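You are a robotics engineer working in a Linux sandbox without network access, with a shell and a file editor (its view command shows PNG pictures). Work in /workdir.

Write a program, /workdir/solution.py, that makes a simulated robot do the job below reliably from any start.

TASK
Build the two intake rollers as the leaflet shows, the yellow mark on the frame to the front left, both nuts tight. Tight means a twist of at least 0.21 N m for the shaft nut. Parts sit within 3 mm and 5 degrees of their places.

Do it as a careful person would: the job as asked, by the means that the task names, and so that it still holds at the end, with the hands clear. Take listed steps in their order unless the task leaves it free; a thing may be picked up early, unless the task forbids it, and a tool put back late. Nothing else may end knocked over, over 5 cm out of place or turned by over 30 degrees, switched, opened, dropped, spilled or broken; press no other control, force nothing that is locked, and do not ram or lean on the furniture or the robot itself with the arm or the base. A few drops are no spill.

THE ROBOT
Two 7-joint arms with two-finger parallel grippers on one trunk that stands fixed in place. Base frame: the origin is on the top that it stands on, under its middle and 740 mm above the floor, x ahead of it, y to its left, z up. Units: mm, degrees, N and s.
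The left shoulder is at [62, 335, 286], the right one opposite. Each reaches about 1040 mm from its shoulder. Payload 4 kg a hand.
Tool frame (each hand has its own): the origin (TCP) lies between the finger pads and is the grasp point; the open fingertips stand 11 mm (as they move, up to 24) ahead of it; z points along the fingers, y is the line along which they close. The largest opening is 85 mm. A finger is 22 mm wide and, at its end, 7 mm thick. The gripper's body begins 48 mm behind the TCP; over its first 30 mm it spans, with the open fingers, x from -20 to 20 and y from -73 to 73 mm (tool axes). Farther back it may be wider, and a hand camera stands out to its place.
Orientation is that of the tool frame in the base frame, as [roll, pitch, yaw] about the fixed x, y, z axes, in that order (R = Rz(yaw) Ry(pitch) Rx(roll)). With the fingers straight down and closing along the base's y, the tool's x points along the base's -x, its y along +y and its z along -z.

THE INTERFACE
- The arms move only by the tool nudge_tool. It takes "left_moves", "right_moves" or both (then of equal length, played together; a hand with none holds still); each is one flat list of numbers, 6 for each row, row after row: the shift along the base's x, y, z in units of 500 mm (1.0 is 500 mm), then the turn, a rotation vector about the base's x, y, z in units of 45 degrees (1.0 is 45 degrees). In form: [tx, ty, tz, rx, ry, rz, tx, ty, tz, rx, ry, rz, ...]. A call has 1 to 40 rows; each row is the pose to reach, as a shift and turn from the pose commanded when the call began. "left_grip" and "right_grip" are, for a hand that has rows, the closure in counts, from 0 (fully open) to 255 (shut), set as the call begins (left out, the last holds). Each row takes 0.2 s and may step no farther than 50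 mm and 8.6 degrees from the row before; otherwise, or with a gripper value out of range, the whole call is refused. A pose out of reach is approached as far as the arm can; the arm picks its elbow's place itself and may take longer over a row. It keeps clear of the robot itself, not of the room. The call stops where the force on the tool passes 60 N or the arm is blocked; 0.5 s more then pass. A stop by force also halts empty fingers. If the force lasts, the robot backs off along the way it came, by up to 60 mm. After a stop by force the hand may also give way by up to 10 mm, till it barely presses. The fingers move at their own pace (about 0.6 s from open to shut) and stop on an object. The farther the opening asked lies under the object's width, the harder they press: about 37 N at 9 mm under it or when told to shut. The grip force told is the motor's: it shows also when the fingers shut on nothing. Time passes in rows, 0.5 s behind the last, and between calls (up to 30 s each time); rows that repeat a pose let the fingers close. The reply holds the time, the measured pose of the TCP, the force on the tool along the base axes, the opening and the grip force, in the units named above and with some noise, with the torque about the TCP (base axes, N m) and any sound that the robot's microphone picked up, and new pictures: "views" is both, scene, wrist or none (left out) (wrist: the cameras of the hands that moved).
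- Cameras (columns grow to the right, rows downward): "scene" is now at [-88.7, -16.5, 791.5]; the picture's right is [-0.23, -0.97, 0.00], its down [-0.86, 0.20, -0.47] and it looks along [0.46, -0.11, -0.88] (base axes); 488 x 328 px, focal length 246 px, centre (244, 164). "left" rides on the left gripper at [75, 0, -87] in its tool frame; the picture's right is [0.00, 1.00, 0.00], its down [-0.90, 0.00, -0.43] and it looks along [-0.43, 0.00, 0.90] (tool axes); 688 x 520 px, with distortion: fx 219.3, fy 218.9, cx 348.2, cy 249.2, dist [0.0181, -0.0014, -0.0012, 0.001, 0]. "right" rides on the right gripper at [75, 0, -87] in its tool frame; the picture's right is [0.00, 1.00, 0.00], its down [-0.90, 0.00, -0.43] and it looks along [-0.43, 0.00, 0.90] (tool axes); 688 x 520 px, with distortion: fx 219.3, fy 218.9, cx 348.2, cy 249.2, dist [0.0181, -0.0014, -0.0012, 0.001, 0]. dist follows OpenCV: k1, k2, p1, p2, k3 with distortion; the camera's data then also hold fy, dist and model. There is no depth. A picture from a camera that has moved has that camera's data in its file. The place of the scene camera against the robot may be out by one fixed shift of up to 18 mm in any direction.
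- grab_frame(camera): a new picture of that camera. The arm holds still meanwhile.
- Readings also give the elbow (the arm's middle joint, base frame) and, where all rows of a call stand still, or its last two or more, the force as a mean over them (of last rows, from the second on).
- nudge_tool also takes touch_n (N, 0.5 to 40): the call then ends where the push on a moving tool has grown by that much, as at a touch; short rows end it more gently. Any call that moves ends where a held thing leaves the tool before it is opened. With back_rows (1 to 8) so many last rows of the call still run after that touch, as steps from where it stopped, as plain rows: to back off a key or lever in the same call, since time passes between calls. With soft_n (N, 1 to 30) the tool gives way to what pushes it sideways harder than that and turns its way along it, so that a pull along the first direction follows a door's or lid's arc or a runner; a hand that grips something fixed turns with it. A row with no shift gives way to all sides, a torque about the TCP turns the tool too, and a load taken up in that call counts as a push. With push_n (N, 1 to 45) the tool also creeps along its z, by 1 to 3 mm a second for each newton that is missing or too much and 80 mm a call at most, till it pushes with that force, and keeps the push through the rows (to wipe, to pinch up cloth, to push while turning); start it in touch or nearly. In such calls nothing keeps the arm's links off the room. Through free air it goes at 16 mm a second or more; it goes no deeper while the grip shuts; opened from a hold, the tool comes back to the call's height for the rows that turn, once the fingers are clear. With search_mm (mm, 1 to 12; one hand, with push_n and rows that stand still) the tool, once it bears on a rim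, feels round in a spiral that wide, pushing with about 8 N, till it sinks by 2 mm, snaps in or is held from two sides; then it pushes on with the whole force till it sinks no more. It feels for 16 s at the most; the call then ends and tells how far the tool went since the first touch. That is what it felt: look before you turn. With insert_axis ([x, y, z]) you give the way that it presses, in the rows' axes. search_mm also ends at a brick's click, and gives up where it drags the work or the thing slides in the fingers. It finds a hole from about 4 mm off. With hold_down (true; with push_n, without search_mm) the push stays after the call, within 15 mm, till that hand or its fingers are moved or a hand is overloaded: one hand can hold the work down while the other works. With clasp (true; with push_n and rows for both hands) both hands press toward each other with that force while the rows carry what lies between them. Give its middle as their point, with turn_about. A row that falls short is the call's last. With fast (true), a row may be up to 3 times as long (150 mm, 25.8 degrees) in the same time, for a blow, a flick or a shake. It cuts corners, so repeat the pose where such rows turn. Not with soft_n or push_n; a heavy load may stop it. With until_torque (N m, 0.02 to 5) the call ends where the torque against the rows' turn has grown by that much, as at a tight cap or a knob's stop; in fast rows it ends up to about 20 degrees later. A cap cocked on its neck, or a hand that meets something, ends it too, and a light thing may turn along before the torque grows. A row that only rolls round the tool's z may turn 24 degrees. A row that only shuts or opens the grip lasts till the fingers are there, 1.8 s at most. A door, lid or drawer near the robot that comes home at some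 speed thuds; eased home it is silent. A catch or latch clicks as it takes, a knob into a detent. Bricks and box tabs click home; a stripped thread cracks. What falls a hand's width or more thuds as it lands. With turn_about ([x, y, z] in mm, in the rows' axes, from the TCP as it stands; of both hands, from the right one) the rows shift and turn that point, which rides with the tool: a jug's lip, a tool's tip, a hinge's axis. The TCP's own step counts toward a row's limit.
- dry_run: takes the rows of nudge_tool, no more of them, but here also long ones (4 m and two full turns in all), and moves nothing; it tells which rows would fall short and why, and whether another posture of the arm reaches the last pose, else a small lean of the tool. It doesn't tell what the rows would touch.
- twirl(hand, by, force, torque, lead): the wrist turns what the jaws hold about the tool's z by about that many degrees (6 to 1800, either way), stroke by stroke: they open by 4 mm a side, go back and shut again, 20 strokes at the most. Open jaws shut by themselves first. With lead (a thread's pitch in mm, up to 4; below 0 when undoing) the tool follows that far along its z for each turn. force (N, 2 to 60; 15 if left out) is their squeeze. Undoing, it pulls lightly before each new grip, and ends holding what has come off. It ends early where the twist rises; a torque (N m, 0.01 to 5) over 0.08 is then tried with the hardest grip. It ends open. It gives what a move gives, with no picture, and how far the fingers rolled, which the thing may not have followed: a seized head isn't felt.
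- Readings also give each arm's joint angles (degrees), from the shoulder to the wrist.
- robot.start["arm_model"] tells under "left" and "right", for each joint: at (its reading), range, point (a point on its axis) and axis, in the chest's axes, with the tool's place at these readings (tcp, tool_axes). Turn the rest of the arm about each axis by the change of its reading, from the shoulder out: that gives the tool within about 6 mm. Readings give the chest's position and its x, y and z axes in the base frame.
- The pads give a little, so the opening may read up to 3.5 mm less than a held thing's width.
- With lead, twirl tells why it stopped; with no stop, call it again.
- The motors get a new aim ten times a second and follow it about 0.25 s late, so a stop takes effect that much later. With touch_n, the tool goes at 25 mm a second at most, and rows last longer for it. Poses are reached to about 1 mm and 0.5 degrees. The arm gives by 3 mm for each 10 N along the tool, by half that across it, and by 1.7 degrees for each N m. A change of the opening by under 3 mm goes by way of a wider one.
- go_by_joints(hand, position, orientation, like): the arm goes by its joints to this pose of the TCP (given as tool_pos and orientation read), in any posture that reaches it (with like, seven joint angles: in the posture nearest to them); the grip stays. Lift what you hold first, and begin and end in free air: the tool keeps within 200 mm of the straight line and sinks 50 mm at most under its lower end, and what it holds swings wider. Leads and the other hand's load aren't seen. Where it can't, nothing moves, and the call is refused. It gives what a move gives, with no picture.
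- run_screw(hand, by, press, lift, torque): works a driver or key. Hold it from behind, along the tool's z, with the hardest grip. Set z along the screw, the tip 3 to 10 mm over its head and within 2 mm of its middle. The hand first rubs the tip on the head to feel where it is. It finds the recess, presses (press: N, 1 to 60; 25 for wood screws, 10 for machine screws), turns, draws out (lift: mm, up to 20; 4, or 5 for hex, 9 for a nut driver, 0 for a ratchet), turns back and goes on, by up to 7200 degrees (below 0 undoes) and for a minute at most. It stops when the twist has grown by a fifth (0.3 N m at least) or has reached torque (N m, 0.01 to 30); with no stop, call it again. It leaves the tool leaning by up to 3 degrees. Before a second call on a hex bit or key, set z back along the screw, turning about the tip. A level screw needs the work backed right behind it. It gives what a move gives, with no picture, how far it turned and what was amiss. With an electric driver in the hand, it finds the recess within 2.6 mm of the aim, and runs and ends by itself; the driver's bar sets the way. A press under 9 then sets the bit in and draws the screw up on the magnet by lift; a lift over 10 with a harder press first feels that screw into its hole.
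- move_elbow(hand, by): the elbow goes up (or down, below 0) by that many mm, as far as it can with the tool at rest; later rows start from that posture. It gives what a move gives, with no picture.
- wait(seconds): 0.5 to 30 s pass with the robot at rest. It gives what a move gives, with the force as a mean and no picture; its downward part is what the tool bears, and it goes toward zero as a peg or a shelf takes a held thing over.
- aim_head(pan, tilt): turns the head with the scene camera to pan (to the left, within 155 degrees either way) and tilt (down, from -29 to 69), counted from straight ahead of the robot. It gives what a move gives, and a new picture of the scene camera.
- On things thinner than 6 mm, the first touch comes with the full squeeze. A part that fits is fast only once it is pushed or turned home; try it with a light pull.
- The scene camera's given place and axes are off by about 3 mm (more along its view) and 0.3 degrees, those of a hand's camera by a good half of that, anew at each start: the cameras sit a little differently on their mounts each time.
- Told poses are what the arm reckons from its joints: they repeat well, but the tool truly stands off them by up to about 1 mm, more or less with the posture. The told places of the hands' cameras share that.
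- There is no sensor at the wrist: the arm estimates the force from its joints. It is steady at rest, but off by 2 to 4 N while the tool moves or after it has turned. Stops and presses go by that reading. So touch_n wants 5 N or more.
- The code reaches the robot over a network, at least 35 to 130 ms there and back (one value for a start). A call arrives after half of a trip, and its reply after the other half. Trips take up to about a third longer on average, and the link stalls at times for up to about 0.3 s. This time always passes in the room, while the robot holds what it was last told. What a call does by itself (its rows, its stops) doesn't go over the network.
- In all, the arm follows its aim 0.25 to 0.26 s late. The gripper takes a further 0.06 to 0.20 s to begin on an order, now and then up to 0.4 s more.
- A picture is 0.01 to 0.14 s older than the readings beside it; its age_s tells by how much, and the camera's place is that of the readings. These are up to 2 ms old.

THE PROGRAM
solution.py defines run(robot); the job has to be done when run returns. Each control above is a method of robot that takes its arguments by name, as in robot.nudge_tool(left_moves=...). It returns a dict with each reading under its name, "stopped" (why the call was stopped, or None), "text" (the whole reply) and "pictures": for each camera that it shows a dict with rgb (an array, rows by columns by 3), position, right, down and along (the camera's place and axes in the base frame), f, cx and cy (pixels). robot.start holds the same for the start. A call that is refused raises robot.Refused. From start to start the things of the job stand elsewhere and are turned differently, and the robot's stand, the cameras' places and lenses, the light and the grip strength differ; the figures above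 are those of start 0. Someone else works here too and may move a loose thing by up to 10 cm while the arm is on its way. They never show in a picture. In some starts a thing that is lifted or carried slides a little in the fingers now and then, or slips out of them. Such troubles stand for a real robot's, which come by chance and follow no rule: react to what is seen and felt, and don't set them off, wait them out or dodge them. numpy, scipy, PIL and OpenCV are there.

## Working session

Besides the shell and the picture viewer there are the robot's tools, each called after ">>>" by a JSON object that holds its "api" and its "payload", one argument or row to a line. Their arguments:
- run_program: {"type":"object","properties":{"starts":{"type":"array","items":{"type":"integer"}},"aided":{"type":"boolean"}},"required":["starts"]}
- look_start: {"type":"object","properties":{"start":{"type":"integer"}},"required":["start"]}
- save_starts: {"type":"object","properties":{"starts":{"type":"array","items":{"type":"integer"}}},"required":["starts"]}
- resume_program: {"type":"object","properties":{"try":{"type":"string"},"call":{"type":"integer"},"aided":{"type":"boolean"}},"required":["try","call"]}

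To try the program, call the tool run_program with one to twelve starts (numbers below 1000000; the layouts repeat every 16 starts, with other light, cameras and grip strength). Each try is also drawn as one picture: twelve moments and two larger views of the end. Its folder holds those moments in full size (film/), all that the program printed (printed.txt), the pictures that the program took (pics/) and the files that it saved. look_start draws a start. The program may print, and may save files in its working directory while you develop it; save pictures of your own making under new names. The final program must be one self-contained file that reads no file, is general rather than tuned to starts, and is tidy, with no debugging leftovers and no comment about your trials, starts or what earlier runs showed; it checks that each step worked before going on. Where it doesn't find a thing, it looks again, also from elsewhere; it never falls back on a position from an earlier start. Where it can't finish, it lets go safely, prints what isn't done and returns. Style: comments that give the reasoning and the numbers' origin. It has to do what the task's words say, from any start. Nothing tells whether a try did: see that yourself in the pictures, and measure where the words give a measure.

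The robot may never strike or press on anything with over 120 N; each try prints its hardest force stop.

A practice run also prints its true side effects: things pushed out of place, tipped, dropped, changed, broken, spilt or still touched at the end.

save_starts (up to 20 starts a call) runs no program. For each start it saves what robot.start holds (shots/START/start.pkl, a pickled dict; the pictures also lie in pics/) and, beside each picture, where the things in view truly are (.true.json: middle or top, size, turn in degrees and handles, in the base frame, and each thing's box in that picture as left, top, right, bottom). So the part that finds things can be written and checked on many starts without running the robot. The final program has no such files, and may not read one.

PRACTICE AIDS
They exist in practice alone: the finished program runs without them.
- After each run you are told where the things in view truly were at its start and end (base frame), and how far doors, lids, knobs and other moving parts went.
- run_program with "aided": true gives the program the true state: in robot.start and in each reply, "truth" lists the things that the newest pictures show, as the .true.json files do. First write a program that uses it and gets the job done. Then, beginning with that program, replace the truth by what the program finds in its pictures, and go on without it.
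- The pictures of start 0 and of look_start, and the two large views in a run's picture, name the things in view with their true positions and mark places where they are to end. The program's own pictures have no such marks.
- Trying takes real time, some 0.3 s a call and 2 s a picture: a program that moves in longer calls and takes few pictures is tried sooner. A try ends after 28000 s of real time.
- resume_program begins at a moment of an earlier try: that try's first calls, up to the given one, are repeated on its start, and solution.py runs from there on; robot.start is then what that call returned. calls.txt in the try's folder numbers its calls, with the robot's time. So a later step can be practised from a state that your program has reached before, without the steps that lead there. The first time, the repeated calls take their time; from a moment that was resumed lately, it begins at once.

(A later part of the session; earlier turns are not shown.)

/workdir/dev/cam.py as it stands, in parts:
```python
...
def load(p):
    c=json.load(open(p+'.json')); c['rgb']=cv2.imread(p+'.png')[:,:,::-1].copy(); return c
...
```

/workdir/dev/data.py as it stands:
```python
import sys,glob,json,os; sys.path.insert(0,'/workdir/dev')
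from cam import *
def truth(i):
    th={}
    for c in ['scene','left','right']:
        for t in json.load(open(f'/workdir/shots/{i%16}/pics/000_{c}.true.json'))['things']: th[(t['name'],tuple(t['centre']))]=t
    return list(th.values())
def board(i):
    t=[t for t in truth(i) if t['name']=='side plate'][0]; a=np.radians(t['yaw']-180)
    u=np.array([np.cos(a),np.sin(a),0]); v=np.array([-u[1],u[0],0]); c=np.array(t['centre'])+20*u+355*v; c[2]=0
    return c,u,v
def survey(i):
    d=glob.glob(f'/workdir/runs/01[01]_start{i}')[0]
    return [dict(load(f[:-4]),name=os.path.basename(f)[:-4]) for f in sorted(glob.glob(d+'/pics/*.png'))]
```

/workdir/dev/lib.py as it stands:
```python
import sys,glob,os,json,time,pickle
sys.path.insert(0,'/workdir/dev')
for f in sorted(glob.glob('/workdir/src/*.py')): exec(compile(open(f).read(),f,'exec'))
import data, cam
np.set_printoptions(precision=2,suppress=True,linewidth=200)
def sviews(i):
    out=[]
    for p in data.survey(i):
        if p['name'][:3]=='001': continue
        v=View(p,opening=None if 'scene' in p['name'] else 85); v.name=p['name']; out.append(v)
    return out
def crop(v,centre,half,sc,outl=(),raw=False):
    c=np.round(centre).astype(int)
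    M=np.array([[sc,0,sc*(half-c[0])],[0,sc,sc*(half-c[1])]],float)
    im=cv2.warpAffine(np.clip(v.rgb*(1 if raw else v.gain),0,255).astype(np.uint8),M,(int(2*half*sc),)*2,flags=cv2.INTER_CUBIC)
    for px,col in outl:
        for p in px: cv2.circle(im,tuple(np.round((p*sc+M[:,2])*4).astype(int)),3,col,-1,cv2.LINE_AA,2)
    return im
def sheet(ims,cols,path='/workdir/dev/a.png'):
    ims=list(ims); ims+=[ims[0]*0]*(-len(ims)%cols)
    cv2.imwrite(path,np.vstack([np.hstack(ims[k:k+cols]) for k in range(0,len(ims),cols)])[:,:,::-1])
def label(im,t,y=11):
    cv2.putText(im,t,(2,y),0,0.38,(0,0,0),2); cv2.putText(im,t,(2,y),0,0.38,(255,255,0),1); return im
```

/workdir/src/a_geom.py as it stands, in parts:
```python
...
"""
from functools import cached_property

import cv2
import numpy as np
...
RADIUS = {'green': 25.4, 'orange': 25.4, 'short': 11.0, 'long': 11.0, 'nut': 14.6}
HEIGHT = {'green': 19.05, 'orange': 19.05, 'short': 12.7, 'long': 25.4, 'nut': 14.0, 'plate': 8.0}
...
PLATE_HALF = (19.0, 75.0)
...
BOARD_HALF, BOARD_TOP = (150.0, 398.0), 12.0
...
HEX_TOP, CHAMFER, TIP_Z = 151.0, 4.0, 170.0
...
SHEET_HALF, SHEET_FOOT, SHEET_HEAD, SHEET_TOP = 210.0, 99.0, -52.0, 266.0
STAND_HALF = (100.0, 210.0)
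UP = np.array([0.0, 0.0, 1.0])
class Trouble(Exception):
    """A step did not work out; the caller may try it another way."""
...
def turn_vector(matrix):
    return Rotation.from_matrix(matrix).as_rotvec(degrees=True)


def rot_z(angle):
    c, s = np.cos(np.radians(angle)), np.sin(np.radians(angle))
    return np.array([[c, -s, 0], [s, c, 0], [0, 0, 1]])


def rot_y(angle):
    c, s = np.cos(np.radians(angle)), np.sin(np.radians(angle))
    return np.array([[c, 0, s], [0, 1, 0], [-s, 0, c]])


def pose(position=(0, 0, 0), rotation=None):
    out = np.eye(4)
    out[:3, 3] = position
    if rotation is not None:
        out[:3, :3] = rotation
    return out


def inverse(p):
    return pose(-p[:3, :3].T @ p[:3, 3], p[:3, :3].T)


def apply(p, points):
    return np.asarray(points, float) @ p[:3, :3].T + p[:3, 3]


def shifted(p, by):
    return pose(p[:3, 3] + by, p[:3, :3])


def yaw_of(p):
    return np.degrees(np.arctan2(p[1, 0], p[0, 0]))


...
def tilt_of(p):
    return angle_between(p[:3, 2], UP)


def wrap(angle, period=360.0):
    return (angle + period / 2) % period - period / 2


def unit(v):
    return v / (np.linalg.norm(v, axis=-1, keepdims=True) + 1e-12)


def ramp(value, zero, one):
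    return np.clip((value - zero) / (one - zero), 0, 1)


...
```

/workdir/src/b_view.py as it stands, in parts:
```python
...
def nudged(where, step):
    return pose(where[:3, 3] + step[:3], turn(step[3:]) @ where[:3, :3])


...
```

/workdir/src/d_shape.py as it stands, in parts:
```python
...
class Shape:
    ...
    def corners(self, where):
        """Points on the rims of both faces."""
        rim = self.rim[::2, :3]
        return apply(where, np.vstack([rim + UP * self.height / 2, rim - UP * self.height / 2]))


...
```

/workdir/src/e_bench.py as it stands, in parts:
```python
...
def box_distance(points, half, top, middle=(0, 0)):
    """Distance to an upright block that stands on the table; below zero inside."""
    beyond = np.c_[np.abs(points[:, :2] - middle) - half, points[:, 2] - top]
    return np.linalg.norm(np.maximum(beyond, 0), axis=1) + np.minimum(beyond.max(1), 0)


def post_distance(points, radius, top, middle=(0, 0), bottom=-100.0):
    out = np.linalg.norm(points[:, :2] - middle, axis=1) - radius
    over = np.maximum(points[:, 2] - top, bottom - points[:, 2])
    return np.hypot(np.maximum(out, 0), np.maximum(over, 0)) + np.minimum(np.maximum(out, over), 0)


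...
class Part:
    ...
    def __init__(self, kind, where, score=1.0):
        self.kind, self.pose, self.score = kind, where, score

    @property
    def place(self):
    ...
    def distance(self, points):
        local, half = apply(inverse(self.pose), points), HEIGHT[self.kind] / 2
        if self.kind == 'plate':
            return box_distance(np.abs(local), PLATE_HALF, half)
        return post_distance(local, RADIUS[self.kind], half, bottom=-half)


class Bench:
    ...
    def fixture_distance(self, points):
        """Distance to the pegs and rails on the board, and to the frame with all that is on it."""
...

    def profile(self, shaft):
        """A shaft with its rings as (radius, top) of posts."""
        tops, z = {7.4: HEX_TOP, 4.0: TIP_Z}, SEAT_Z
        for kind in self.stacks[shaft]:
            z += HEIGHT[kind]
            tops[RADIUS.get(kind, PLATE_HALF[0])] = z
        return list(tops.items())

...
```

View /workdir/dev/a.png

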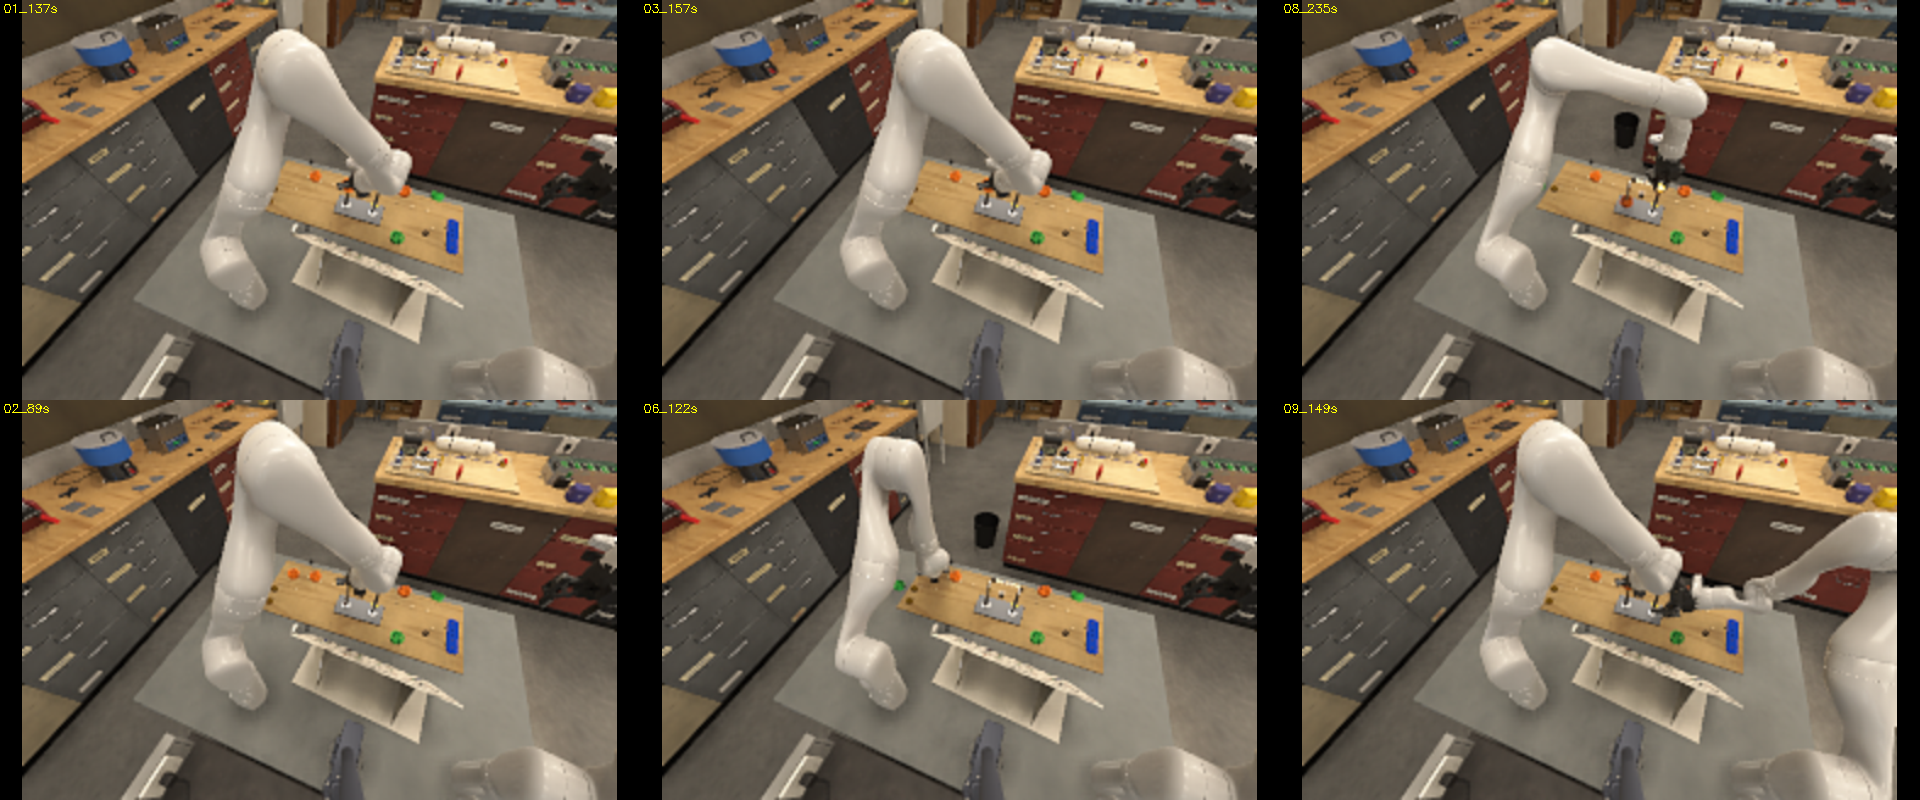

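View /workdir/dev/b.png

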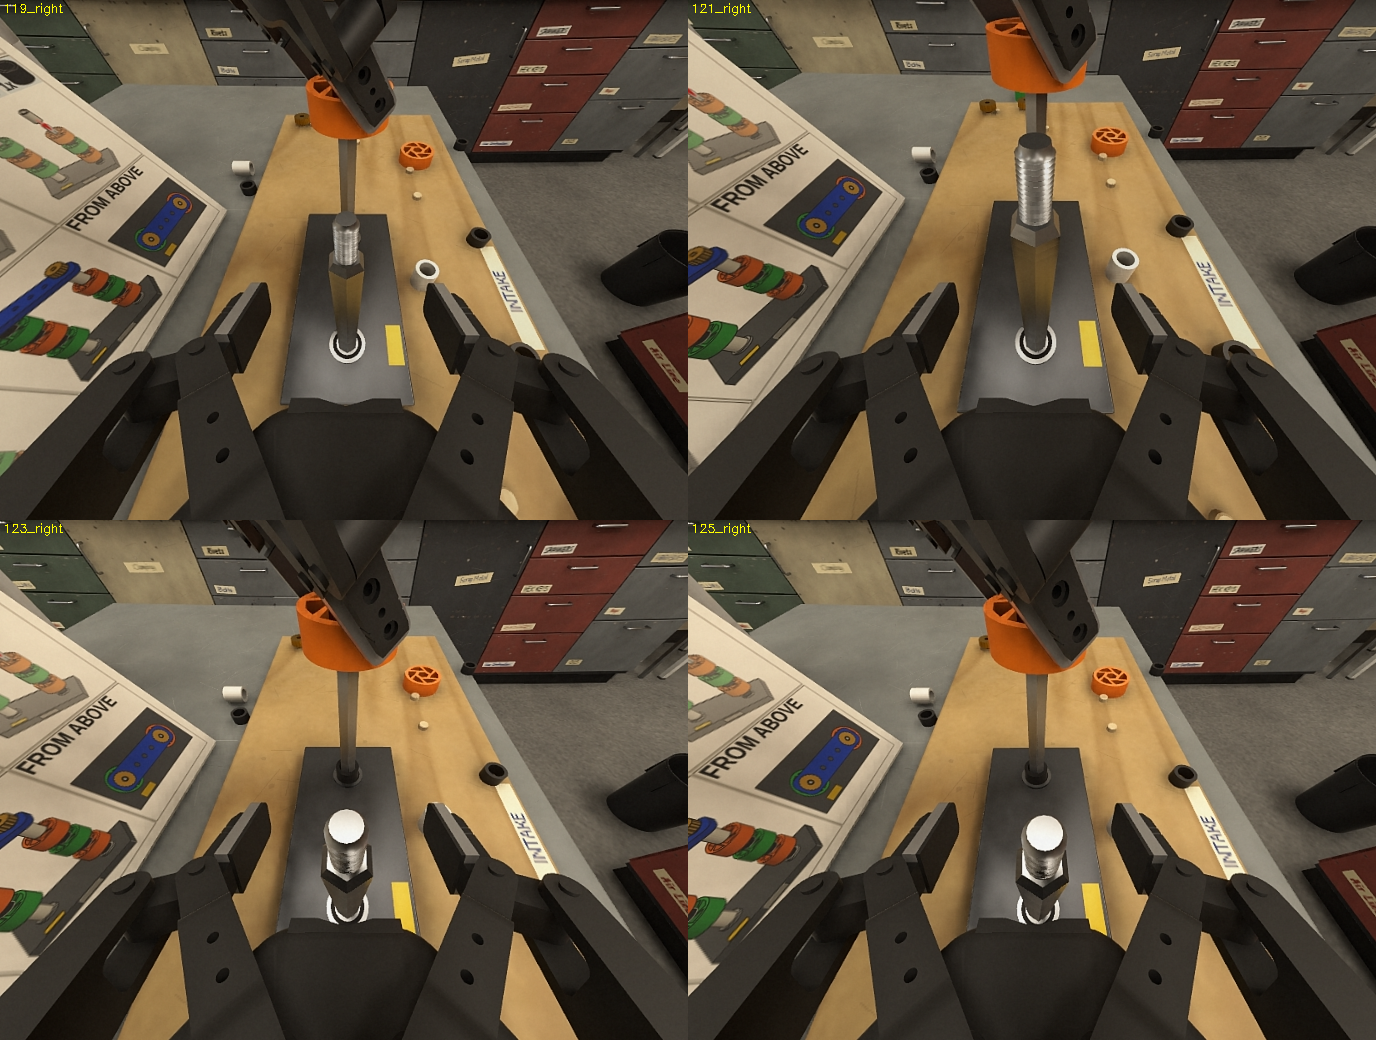

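```bash
cd /workdir
cat > src/f_arm.py <<'E'
# ---------------------------------------------------------------------------------------------------------------------
# The arms
# ---------------------------------------------------------------------------------------------------------------------

# From the robot's arm model, without its sideways offsets of about 12 mm: good to a few degrees in each joint.
SHOULDER, UPPER_ARM, FOREARM, HAND = np.array([60.0, 330.0, 285.9]), 420.8, 314.3, 309.5
JOINT_LOW = np.array([-175, -126, -175, 12, -175, -117, -175.0])        # the elbow is kept from stretching out
JOINT_HIGH = np.array([175, 126, 175, 145, 175, 117, 175.0])
JOINT_SPEED = 23.0                          # degrees a second of go_by_joints
BASE_RADIUS, POLE, POLE_RADIUS = 47.0, (-55.0, 0.0), 45.0
CAMERA = np.array([75.0, 0.0, -87.0])       # in tool axes
PAD_HALF, WIDE_OPEN = 11.0, 85.0
OPENINGS, COUNTS = (0, 11.2, 21.5, 41.2, 52.3, 65.2, 72.5, 85), (255, 220, 190, 130, 100, 60, 40, 0)


def lean(azimuth, angle):
    """Tool axes for fingers that point down, tipped by angle toward the azimuth, with the camera on that side."""
    return rot_z(azimuth) @ rot_y(-angle) @ np.diag([1.0, -1.0, -1.0])


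def finger_tip(opening):
    """How far the fingertips stand ahead of the TCP: they swing on links of 57.15 mm, from 11 (open) to 24 (shut)."""
    return 24.8 - 57.15 + np.sqrt(57.15 ** 2 - (opening / 2 - 5.4) ** 2)


def hand_balls(opening):
    """The hand as balls in tool axes: x, y, z, radius, and how many mm of room count as one for that ball."""
    y, z = opening / 2, finger_tip(opening)
    finger = [(x, y + out, z, 0, 1) for x in (-PAD_HALF, PAD_HALF) for out in (0, 7.5)]
    finger += [(x, y + 3.8, z - back, 3.8, 1) for x in (-7.2, 0, 7.2) for back in (3.8, 10, 17, 26)]
    finger += [(x, y + out, z - back, r, 1) for x in (-4, 4) for out, back, r in ((9, 16, 7), (10, 27, 9))]
    finger += [(0, y + 15, z - 38, 14, 2), (0, y + 20, z - 50, 17, 2), (0, max(y + 15, 42), -55, 22, 3),
               (0, 46, -82, 25, 3), (0, 18, -66, 24, 3)]
    body = [(0, 0, -112, 44, 4), (84, 0, -107, 32, 2), (55, 0, -130, 28, 4)]
    body += [(0, 0, back, 48, 5) for back in (-155, -205, -255)] + [(0, 0, -HAND, 62, 5)]
    return np.vstack([finger, np.multiply(finger, (1, -1, 1, 1, 1)), body])


def forward(side, joints):
    """Elbows, wrists and tool poses for rows of joint angles; side is 1 for the left arm, -1 for the right."""
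    q = np.atleast_2d(joints) * (-side, 1, side, 1, side, 1, side)
    upper = Rotation.from_euler('ZY', q[:, :2], degrees=True)
    fore = upper * Rotation.from_euler('ZY', q[:, 2:4], degrees=True)
    hand = fore * Rotation.from_euler('ZYZ', q[:, 4:] + (0, 0, 180), degrees=True)
    elbows = SHOULDER * (1, side, 1) + upper.apply(UP * UPPER_ARM)
    wrists = elbows + fore.apply(UP * FOREARM)
    tools = np.tile(np.eye(4), (len(q), 1, 1))
    tools[:, :3, :3], tools[:, :3, 3] = hand.as_matrix(), wrists + hand.apply(UP * HAND)
    return elbows, wrists, tools


def backward(side, tools, swivel, flip):
    """Joint angles for tool poses, with the third joint at swivel and the sixth of the sign flip. A pose out of reach
    comes out with the elbow straight, which is past JOINT_LOW."""
    reach = tools[:, :3, 3] - HAND * tools[:, :3, 2] - SHOULDER * (1, side, 1)
    bend = np.arccos(np.clip(((reach ** 2).sum(1) - UPPER_ARM ** 2 - FOREARM ** 2) / (2 * UPPER_ARM * FOREARM), -1, 1))
    wrist = np.c_[FOREARM * np.sin(bend), 0 * bend, UPPER_ARM + FOREARM * np.cos(bend)] @ rot_z(side * swivel).T
    out = (reach[:, :2] ** 2).sum(1) - wrist[:, 1] ** 2
    level = np.sqrt(np.maximum(out, 0))
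    q = np.degrees(np.c_[np.arctan2(reach[:, 1], reach[:, 0]) - np.arctan2(wrist[:, 1], level),
                         np.arctan2(level, reach[:, 2]) - np.arctan2(wrist[:, 0], wrist[:, 2]),
                         np.full(len(bend), np.radians(side * swivel)), bend * (out > 0)])
    fore = Rotation.from_euler('ZY', q[:, :2], degrees=True) * Rotation.from_euler('ZY', q[:, 2:], degrees=True)
    m = fore.inv().as_matrix() @ tools[:, :3, :3]
    hand = np.c_[np.arctan2(flip * m[:, 1, 2], flip * m[:, 0, 2]), flip * np.arccos(np.clip(m[:, 2, 2], -1, 1)),
                 np.arctan2(-flip * m[:, 2, 1], flip * m[:, 2, 0])]
    return wrap(np.c_[q, np.degrees(hand)]) * (-side, 1, side, 1, side, 1, side)


def placed(balls, tools):
    """Balls given in tool axes at each of some tool poses: poses x balls x 5."""
    out = np.tile(balls, (len(tools), 1, 1))
    out[..., :3] = balls[:, :3] @ tools[:, :3, :3].transpose(0, 2, 1) + tools[:, None, :3, 3]
    return out


def link_balls(start, end, radius):
    points = start[:, None] + (end - start)[:, None] * np.linspace(0, 1, 8)[:, None]
    return np.concatenate([points, np.broadcast_to((radius, 5), points.shape[:2] + (2,))], -1)


def arm_balls(side, joints, hand):
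    """Upper arm (8 balls), forearm (8) and hand for rows of joint angles."""
    elbows, wrists, tools = forward(side, joints)
    return np.concatenate([link_balls(0 * elbows + SHOULDER * (1, side, 1), elbows, 62), link_balls(elbows, wrists, 60),
                           placed(hand, tools)], 1)


def between(start, end, count):
    """Poses on the straight way from one to another, without the first."""
    spin = turn_vector(end[:3, :3] @ start[:3, :3].T)
    step = np.r_[end[:3, 3] - start[:3, 3], spin]
    return np.array([nudged(start, step * (i + 1) / count) for i in range(count)])


class Slipped(Trouble):
    """The part is no longer in the fingers."""


class Link:
    """The robot and its newest readings."""

    def __init__(self, robot):
        self.robot, self.readings = robot, dict(robot.start)

    def call(self, control, **arguments):
        try:
            reply = getattr(self.robot, control)(**arguments)
        except self.robot.Refused as refusal:
            raise Trouble(f'{control} was refused: {refusal}') from None
        self.readings.update(reply)
        return reply


def as_rows(steps):
    """Steps of shift (mm) and turn (degrees) in the units of nudge_tool."""
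    return [float(value) for value in (np.atleast_2d(steps) / (500, 500, 500, 45, 45, 45)).ravel()]


class Arm:
    """One arm. Moves are reckoned from the measured pose, so the lag that friction leaves is made up as it goes."""

    def __init__(self, link, name):
        self.link, self.name, self.side = link, name, 1 if name == 'left' else -1
        self.offset, self.gain = np.zeros(3), np.ones(3)        # of its camera
        self.load = None                                        # the held part, its pose in tool axes

    def read(self, what):
        return np.array(self.link.readings[f'{self.name}_{what}'], float)

    @property
    def tool(self):
        return pose(self.read('tool_pos'), Rotation.from_euler('xyz', self.read('orientation'), degrees=True).as_matrix())

    @property
    def joints(self):
        return self.read('joint angles')

    @property
    def opening(self):
        return float(self.read('opening'))

    def balls(self, opening=None):
        """The hand with its load."""
        balls = hand_balls(self.opening if opening is None else opening)
        if self.load is None:
            return balls
        rims = SHAPES[self.load.kind].corners(self.load.pose)[::2]
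        return np.vstack([balls, np.c_[rims, np.zeros(len(rims)), np.ones(len(rims))]])

    def checked(self, reply):
        if self.load is not None and self.opening < self.load.width - 4:
            self.load = None
            raise Slipped('the part left the fingers')
        if 'out of reach' in reply['text']:
            raise Trouble('the arm fell short of a pose')
        return reply

    def play(self, steps, opening=None, **options):
        """Run rows. A stop that no option asked for is trouble."""
        expected = bool(options.keys() & {'touch_n', 'push_n', 'until_torque'})
        if opening is not None:
            options[f'{self.name}_grip'] = int(round(np.interp(opening, OPENINGS, COUNTS)))
        reply = self.checked(self.link.call('nudge_tool', **{f'{self.name}_moves': as_rows(steps)}, **options))
        if reply['stopped'] and not expected:
            raise Trouble(f'the arm was stopped: {reply["stopped"]}')
        return reply

    def steps_to(self, target, pace=40.0, count=1):
        step = np.r_[target[:3, 3] - self.tool[:3, 3], turn_vector(target[:3, :3] @ self.tool[:3, :3].T)]
        count = int(np.ceil(max(count, min(38, np.linalg.norm(step[:3]) / pace), np.linalg.norm(step[3:]) / 7)))
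        return step * np.arange(1, count + 1)[:, None] / count

    def move(self, target, pace=40.0, **options):
        """Go straight to a pose at pace mm a row; the last row is repeated so that the hand comes to rest."""
        steps = self.steps_to(target, pace)
        return self.play(np.vstack([steps, steps[-1]]), **options)

    def shift(self, by, pace=40.0, **options):
        return self.move(shifted(self.tool, by), pace, **options)

    def grip(self, opening):
        self.play(np.zeros((2, 6)), opening)

    def swing(self, joints):
        """Go to a posture by the joints."""
        tool = forward(self.side, joints)[2][0]
        angles = Rotation.from_matrix(tool[:3, :3]).as_euler('xyz', degrees=True)
        reply = self.checked(self.link.call('go_by_joints', hand=self.name, position=tool[:3, 3].tolist(),
                                            orientation=angles.tolist(), like=joints.tolist()))
        if reply['stopped']:
            raise Trouble(f'the arm was stopped: {reply["stopped"]}')

    def picture(self):
        return self.link.call('grab_frame', camera=self.name)['pictures'][self.name]


E
cat > src/g_plan.py <<'E'
# ---------------------------------------------------------------------------------------------------------------------
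# Choosing a hand, a posture and a way there
# ---------------------------------------------------------------------------------------------------------------------

TRAVEL_Z = 228.0        # TCP height at which fingers and load pass 25 mm or more over the shafts
HOVER = 60.0            # over a grasp: the fingers clear all loose parts, and the camera sees 0.8 mm a pixel


class Visit:
    """Something to do at a pose (work), reached straight from above by way of hover and top.

    cost weighs it against others, in seconds of travel. The fingers go from opening to shut there; spin is the roll
    about the tool's z that has to be left afterwards.
    """

    def __init__(self, work, opening, shut, cost=0.0, part=None, hover=HOVER, top=TRAVEL_Z, spin=0.0):
        self.work, self.opening, self.shut, self.cost, self.part, self.spin = work, opening, shut, cost, part, spin
        self.hover = shifted(work, UP * hover)
        self.top = shifted(work, UP * max(hover, top - work[2, 3]))
        self.column = np.array([self.top, (self.top + self.hover) / 2, self.hover, shifted(work, UP * hover / 2),
                                shifted(work, UP * hover / 7), work])


class Plan:
    """A visit with the arm that makes it. legs are the postures on the way; None if it is only a nudge away."""

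    def __init__(self, arm, visit, joints, legs, parked):
        self.arm, self.visit, self.joints, self.legs, self.parked = arm, visit, joints, legs, parked


class Planner:
    """Keeps the arms clear of the table's things and of each other. One arm works while the other is parked."""

    def __init__(self, bench, arms):
        self.bench, self.arms = bench, arms
        self.shunned = []       # (arm, posture) of visits that went wrong

    def other(self, arm):
        return self.arms[arm is self.arms[0]]

    def room(self, balls, but=None):
        """Least room of some balls (the last but one axis) to the ground, and to everything that stands on it."""
        flat = balls.reshape(-1, 5)
        points = flat[:, :3]
        ground = np.minimum(points[:, 2], box_distance(apply(inverse(self.bench.board), points), BOARD_HALF, BOARD_TOP))
        things = [self.bench.leaflet_distance(points), post_distance(points, POLE_RADIUS, 900, POLE)]
        things += [post_distance(points, BASE_RADIUS, SHOULDER[2], SHOULDER[:2] * (1, side)) - 4 for side in (1, -1)]
        things = np.min(things, 0)
        low = points[:, 2] - flat[:, 3] < TIP_Z + 30
        things[low] = np.minimum(things[low], self.bench.fixture_distance(points[low]))
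        low = points[:, 2] - flat[:, 3] < 80
        for part in self.bench.parts:
            if part is not but:
                things[low] = np.minimum(things[low], part.distance(points[low]))
        return [((room - flat[:, 3]) / flat[:, 4]).reshape(balls.shape[:-1]).min(-1) for room in (ground, things)]

    def hand_costs(self, visits):
        """What the nearness of things adds to each visit. Poses are known to about 1 mm."""
        costs = np.zeros(len(visits))
        for key in {(visit.opening, visit.shut, visit.part) for visit in visits}:
            group = [i for i, visit in enumerate(visits) if (visit.opening, visit.shut, visit.part) == key]
            columns = np.array([visits[i].column for i in group])
            balls = [placed(hand_balls(key[0]), columns.reshape(-1, 4, 4)).reshape(len(group), -1, 5)]
            balls += [placed(hand_balls(opening), columns[:, -1]) for opening in (key[1], (key[0] + key[1]) / 2)]
            ground, things = self.room(np.concatenate(balls, 1), key[2])
            costs[group] = 60 * np.maximum(1.8 - ground, 0) + 20 * ramp(things, 6, 1) + 60 * np.maximum(1 - things, 0)
        return costs

    def is_free(self, arm, postures, hand, other_posture, need):
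        """Whether the whole arm has that much room in each posture, the other arm and itself included."""
        balls = arm_balls(arm.side, postures, hand)
        if min(room.min() for room in self.room(balls[:, 3:])) < need:
            return False
        others = arm_balls(-arm.side, other_posture, self.other(arm).balls())
        for mine, theirs, gap in ((balls, others[:, others[0, :, 3] > 12], 12), (balls[:, 16:], balls[:, :8], 6)):
            apart = np.linalg.norm(mine[:, :, None, :3] - theirs[:, None, :, :3], axis=-1)
            if (apart - mine[:, :, None, 3] - theirs[:, None, :, 3]).min() < gap:
                return False
        return True

    def route(self, arm, start, goal, other_posture):
        """Postures that lead from start to goal, straight or over the top; None if all ways are barred."""
        def raised(joints, by):
            return np.clip(joints - np.array([0, by, 0, 0, 0, 0, 0]), JOINT_LOW + 5, JOINT_HIGH - 5)

        def straightened(joints):
            return np.r_[joints[0], min(joints[1], 15), joints[2], min(joints[3], 85), joints[4], joints[5] / 2, joints[6]]

        ways = [[]] + [[raised((start + goal) / 2, by)] for by in (12, 25)] + [[straightened((start + goal) / 2)]]
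        ways += [[raised(start, by), raised(goal, by)] for by in (15, 30)] + [[straightened(start), straightened(goal)]]
        for way in ways:
            stops = [start] + way + [goal]
            lines = [np.linspace(a, b, int(np.abs(b - a).max() / 3) + 4) for a, b in zip(stops, stops[1:])]
            path = np.vstack(lines)
            # The ends were checked as visits. In between, the simple arm model is off by some 10 mm.
            away = np.minimum(np.abs(path - start).max(1), np.abs(path - goal).max(1))
            padded = arm.balls() + (0, 0, 0, 14, 0)
            if all(not rows.any() or self.is_free(arm, path[rows], hand, other_posture, 1)
                   for rows, hand in ((away > 15, padded), ((away > 4) & (away <= 15), arm.balls()))):
                return [leg for line in lines for leg in self.legs(arm, line)]
        return None

    def legs(self, arm, line):
        """Split a line of postures till go_by_joints takes each piece as it is: it leaves a way on which the tool
        strays 200 mm from the straight line or sinks 50 mm under its ends."""
        places = forward(arm.side, line)[2][:, :3, 3]
        stray = np.linalg.norm(places - np.linspace(places[0], places[-1], len(line)), axis=1).max()
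        if len(line) < 3 or (stray < 160 and places[:, 2].min() > min(places[0, 2], places[-1, 2]) - 30):
            return [line[-1]]
        return self.legs(arm, line[:len(line) // 2 + 1]) + self.legs(arm, line[len(line) // 2:])

    @staticmethod
    def parking(arm, azimuth):
        """Folded high over its own side of the table, with the wrist left much as it is."""
        wrist = np.clip(arm.joints[4:], (-160, -55, -160), (160, 55, 160))
        return np.r_[-azimuth, 8, 0, 92, wrist[0], np.copysign(max(abs(wrist[1]), 30), wrist[1]), wrist[2]]

    def postures(self, arm, visits):
        """For each way to bend the arm: the joint angles down each visit's column, and what they cost."""
        columns = np.array([visit.column for visit in visits])
        spins = np.array([visit.spin for visit in visits]) * arm.side
        for swivel, flip in product((0, -35, 35, -70, 70), (1, -1)):
            joints = backward(arm.side, columns.reshape(-1, 4, 4), swivel, flip).reshape(len(visits), -1, 7)
            margin = np.minimum(joints - JOINT_LOW, JOINT_HIGH - joints).min((1, 2))
            margin = np.minimum(margin, JOINT_HIGH[6] - np.abs(joints[:, -1, 6] + spins))
            bent = np.abs(joints[..., 5]).min(1)        # a straight wrist is singular
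            sweep = np.ptp(joints, axis=1).max(1)
            costs = 15 * ramp(margin, 25, 7) + 12 * ramp(bent, 35, 14) + sweep / 20 + abs(swivel) / 12
            for which, posture in self.shunned:
                costs += 25 * (which is arm) * ramp(np.abs(joints[:, -1] - posture).max(1), 50, 15)
            yield joints, np.where((margin > 7) & (bent > 14) & (sweep < 80), costs, np.inf)

    def is_near(self, arm, target, opening=None):
        """Whether the tool can go straight to a pose in the posture that the arm is in."""
        now = arm.joints
        path = backward(arm.side, between(arm.tool, target, 6), now[2], np.sign(now[5]))
        return (np.abs(path - now).max() < 45 and (np.minimum(path - JOINT_LOW, JOINT_HIGH - path) > 5).all()
                and np.abs(path[:, 5]).min() > 10
                and self.is_free(arm, path, arm.balls(opening), self.other(arm).joints, 0.5))

    def risen(self, arm):
        """The posture after going straight up as far toward the travel height as there is room, and that pose."""
        for share in (1.0, 0.6, 0.3):
            top = shifted(arm.tool, UP * share * (TRAVEL_Z - arm.tool[2, 3]))
            if top[2, 3] > arm.tool[2, 3] + 5 and self.is_near(arm, top):
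                here, there = backward(arm.side, np.array([arm.tool, top]), arm.joints[2], np.sign(arm.joints[5]))
                return arm.joints + wrap(there - here), top
        return arm.joints, None

    def choose(self, arms, visits, onward=None):
        """The cheapest plan for one of the visits. onward gives, for an arm, (postures, costs) of where it goes next."""
        costs = self.hand_costs(visits) + [visit.cost for visit in visits]
        visits, costs = [visit for visit, cost in zip(visits, costs) if cost < 200], costs[costs < 200]
        options = []
        for arm in arms if visits else []:
            for joints, strain in self.postures(arm, visits):
                far = np.abs(joints[:, 2] - arm.joints).max(1)
                total = costs + strain + far / JOINT_SPEED + 12 * ramp(far, 25, 45)
                if onward:
                    ends, extra = onward[arm]
                    total += (np.abs(joints[:, :1] - ends).max(2) * 2 / JOINT_SPEED + extra).min(1, initial=np.inf)
                options += [(total[i], arm, visits[i], joints[i]) for i in np.flatnonzero(np.isfinite(total))]
        starts = {arm: self.risen(arm)[0] for arm in arms}
        for _, arm, visit, joints in sorted(options, key=lambda option: option[0])[:400]:
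            body = hand_balls(visit.opening)[-7:]
            other = self.other(arm)
            if self.is_near(arm, visit.hover, visit.opening) and np.abs(joints[2] - arm.joints).max() < 45:
                if self.is_free(arm, joints, body, other.joints, 0):
                    return Plan(arm, visit, joints, None, None)
            for parked in (self.parking(other, 50), self.parking(other, 130)):
                legs = self.is_free(arm, joints, body, parked, 0) and self.route(arm, starts[arm], joints[0], parked)
                if legs:
                    return Plan(arm, visit, joints, legs, parked)
        raise Trouble('no hand finds a clear way to it')

    def ends(self, arm, visits):
        """(postures, costs) of the ways in which an arm could make one of the visits."""
        costs = self.hand_costs(visits)
        ways = [(joints[:, 0], strain + costs) for joints, strain in self.postures(arm, visits)]
        joints, costs = (np.concatenate(column) for column in zip(*ways))
        return joints[costs < 100], costs[costs < 100]

    def rise(self, arm):
        top = self.risen(arm)[1]
        if top is not None:
            arm.move(top)

    def park(self, arm, posture):
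        if np.abs(arm.joints - posture)[[1, 3]].max() < 8 and np.linalg.norm(
                arm.tool[:3, 3] - forward(arm.side, posture)[2][0, :3, 3]) < 60:
            return
        self.rise(arm)
        legs = self.route(arm, arm.joints, posture, self.other(arm).joints)
        if legs is None:
            raise Trouble(f'the {arm.name} arm finds no way to its rest')
        for leg in legs:
            arm.swing(leg)

    def travel(self, plan):
        """Bring the tool to the top of a plan's column, unless it is near already."""
        if plan.legs is not None:
            self.park(self.other(plan.arm), plan.parked)
            self.rise(plan.arm)
            for leg in plan.legs:
                plan.arm.swing(leg)


# ---------------------------------------------------------------------------------------------------------------------
# Grips
# ---------------------------------------------------------------------------------------------------------------------

BORE_LEAN = 38.0        # the lean at which the camera stands plumb over the lowest corner of the finger pads
AZIMUTHS = np.arange(0, 360, 12.0)


def face_up(where):
    return where if where[2, 2] >= 0 else where @ pose(rotation=rot_y(180))


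def tool_at(point, azimuth, angle, opening):
    """The tool whose fingertips have their lowest corner (their middle, if plumb) at a point."""
    axes = lean(azimuth, angle)
    return pose(point - axes @ (-PAD_HALF * np.sign(angle), 0, finger_tip(opening)), axes)


def grips(part):
    """All the visits by which a part could be taken. Those that don't leave it ready for its shaft cost more."""
    kind, base = part.kind, face_up(part.pose)
    bottom, width = -HEIGHT[kind] / 2, 2 * RADIUS.get(kind, PLATE_HALF[0])
    doubt = 40 * ramp(part.score, 0.7, 0.4)
    visits = []

    def add(tool, cost, across=width):
        visits.append(Visit(tool, across + 14, across, cost + doubt, part))
        visits.append(Visit(tool, across + 8, across, cost + doubt + 6, part, top=0))      # for tight corners

    if kind == 'plate':
        for azimuth, (lift, cost) in product((90, -90), ((-4, 0), (2, 8))):
            add(base @ tool_at((0, 0, bottom + lift), azimuth, 0, width), cost)
    elif tilt_of(base) < 70:
        # lift is from the part's lower face to the fingers; higher grips clear pegs and the board's edge but hold less.
        lifts = {'short': ((2.5, 0), (5, 15)), 'long': ((8, 0), (14.5, 8)), 'nut': ((3.5, 0), (6, 15))}
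        for azimuth, (lift, cost) in product(AZIMUTHS - yaw_of(base), lifts.get(kind, ((3, 0), (10.5, 15)))):
            point = UP * (bottom + lift)
            for angle, extra in ((0, 0),) if kind == 'nut' else ((BORE_LEAN, 0), (15, 60), (0, 60)):
                add(base @ tool_at(point, azimuth, angle, width), cost + extra)
    if kind != 'plate' and tilt_of(base) > 30:
        # Taken with the camera low and then leant the other way, a part on its side comes up onto its face.
        heading = np.degrees(np.arctan2(base[1, 2], base[0, 2]))
        for azimuth, (angle, cost) in product((heading, heading + 180), ((-22, 60), (-10, 65), (0, 75), (20, 110))):
            add(tool_at(part.place - 8.5 * UP - rot_z(azimuth)[:, 0] * 8 * np.sign(angle), azimuth, angle, width), cost)
        if tilt_of(base) > 70:      # by its faces, only to bring it out into the open
            for azimuth, angle in product((heading + 90, heading - 90), (0, 20, 40)):
                add(tool_at(part.place - 6 * UP, azimuth, angle, HEIGHT[kind]), 110, HEIGHT[kind])
    return visits


E
python3 - <<'E'
s=open('/workdir/src/a_geom.py').read()
s=s.replace('from functools import cached_property\n','from functools import cached_property\nfrom itertools import product\n')
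open('/workdir/src/a_geom.py','w').write(s)
s=open('/workdir/src/e_bench.py').read()
s=s.replace('''    def profile(self, shaft):''','''    def leaflet_distance(self, points):
        """Distance to the wedge that holds the leaflet and its stand, less 6 mm for how well its place is known."""
        x, y, z = apply(inverse(self.leaflet), points).T
        front = unit(np.array([SHEET_TOP, SHEET_FOOT - SHEET_HEAD]))
        beyond = np.max([front[0] * (x - SHEET_FOOT - 3) + front[1] * z, -x - STAND_HALF[0], z - SHEET_TOP], 0)
        aside = np.abs(y) - SHEET_HALF
        return np.hypot(np.maximum(beyond, 0), np.maximum(aside, 0)) + np.minimum(np.maximum(beyond, aside), 0) - 6

    def profile(self, shaft):''')
s=s.replace('''        self.kind, self.pose, self.score = kind, where, score
''','''        self.kind, self.pose, self.score = kind, where, score
        self.width = None       # the opening that the fingers read while they hold it
''')
open('/workdir/src/e_bench.py','w').write(s)
E
cd dev; python3 - <<'E'
import data
for i in range(16):
    print(i,[(t['name'][:5],t['centre'],t['tilt'],t['yaw']) for t in data.truth(i) if t['tilt']%180>3 and t['tilt']<177])
E
```

```text
0 [('long ', [500.0, -262.0, 11.0], 90, 45.0), ('orang', [801.0, 183.0, 19.0], 24, -130.0), ('short', [437.0, 145.0, 12.0], 45, 51.0)]
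1 [('green', [679.0, -203.0, 17.0], 19, 147.0), ('long ', [331.0, 300.0, 11.0], 90, 91.0)]
2 [('short', [560.0, -322.0, 11.0], 90, -3.0), ('short', [674.0, -110.0, 12.0], 41, -81.0), ('orang', [675.0, 395.0, 18.0], 21, -140.0)]
3 []
4 [('green', [804.0, 53.0, 16.0], 17, -55.0), ('short', [141.0, -255.0, 11.0], 90, 138.0), ('green', [161.0, -112.0, 16.0], 15, -84.0)]
5 [('green', [166.0, -129.0, 19.0], 24, -106.0)]
6 []
7 [('green', [672.0, 333.0, 19.0], 23, 149.0), ('green', [350.0, -185.0, 17.0], 18, 29.0), ('orang', [670.0, 223.0, 20.0], 26, -18.0)]
8 []
9 [('short', [455.0, -300.0, 11.0], 90, -139.0), ('orang', [616.0, 340.0, 16.0], 15, 53.0)]
10 [('orang', [469.0, -272.0, 18.0], 22, 55.0), ('orang', [753.0, 13.0, 18.0], 23, -54.0)]
11 [('orang', [531.0, -215.0, 17.0], 19, -27.0), ('green', [194.0, -309.0, 16.0], 15, -114.0), ('short', [695.0, -62.0, 11.0], 90, 42.0)]
12 [('short', [234.0, -349.0, 11.0], 90, -50.0), ('green', [644.0, 373.0, 15.0], 14, 26.0), ('short', [540.0, -214.0, 11.0], 90, 41.0)]
13 [('orang', [671.0, 334.0, 19.0], 25, -103.0), ('green', [502.0, -334.0, 15.0], 14, 44.0), ('short', [355.0, 433.0, 12.0], 41, 140.0)]
14 [('short', [395.0, 313.0, 11.0], 90, -5.0), ('orang', [675.0, -273.0, 18.0], 21, -116.0), ('green', [359.0, -369.0, 19.0], 25, 153.0)]
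15 [('orang', [671.0, 147.0, 19.0], 24, 83.0), ('short', [440.0, 499.0, 12.0], 42, 135.0), ('orang', [674.0, -163.0, 18.0], 22, -176.0), ('orang', [676.0, 351.0, 18.0], 20, 170.0)]
```

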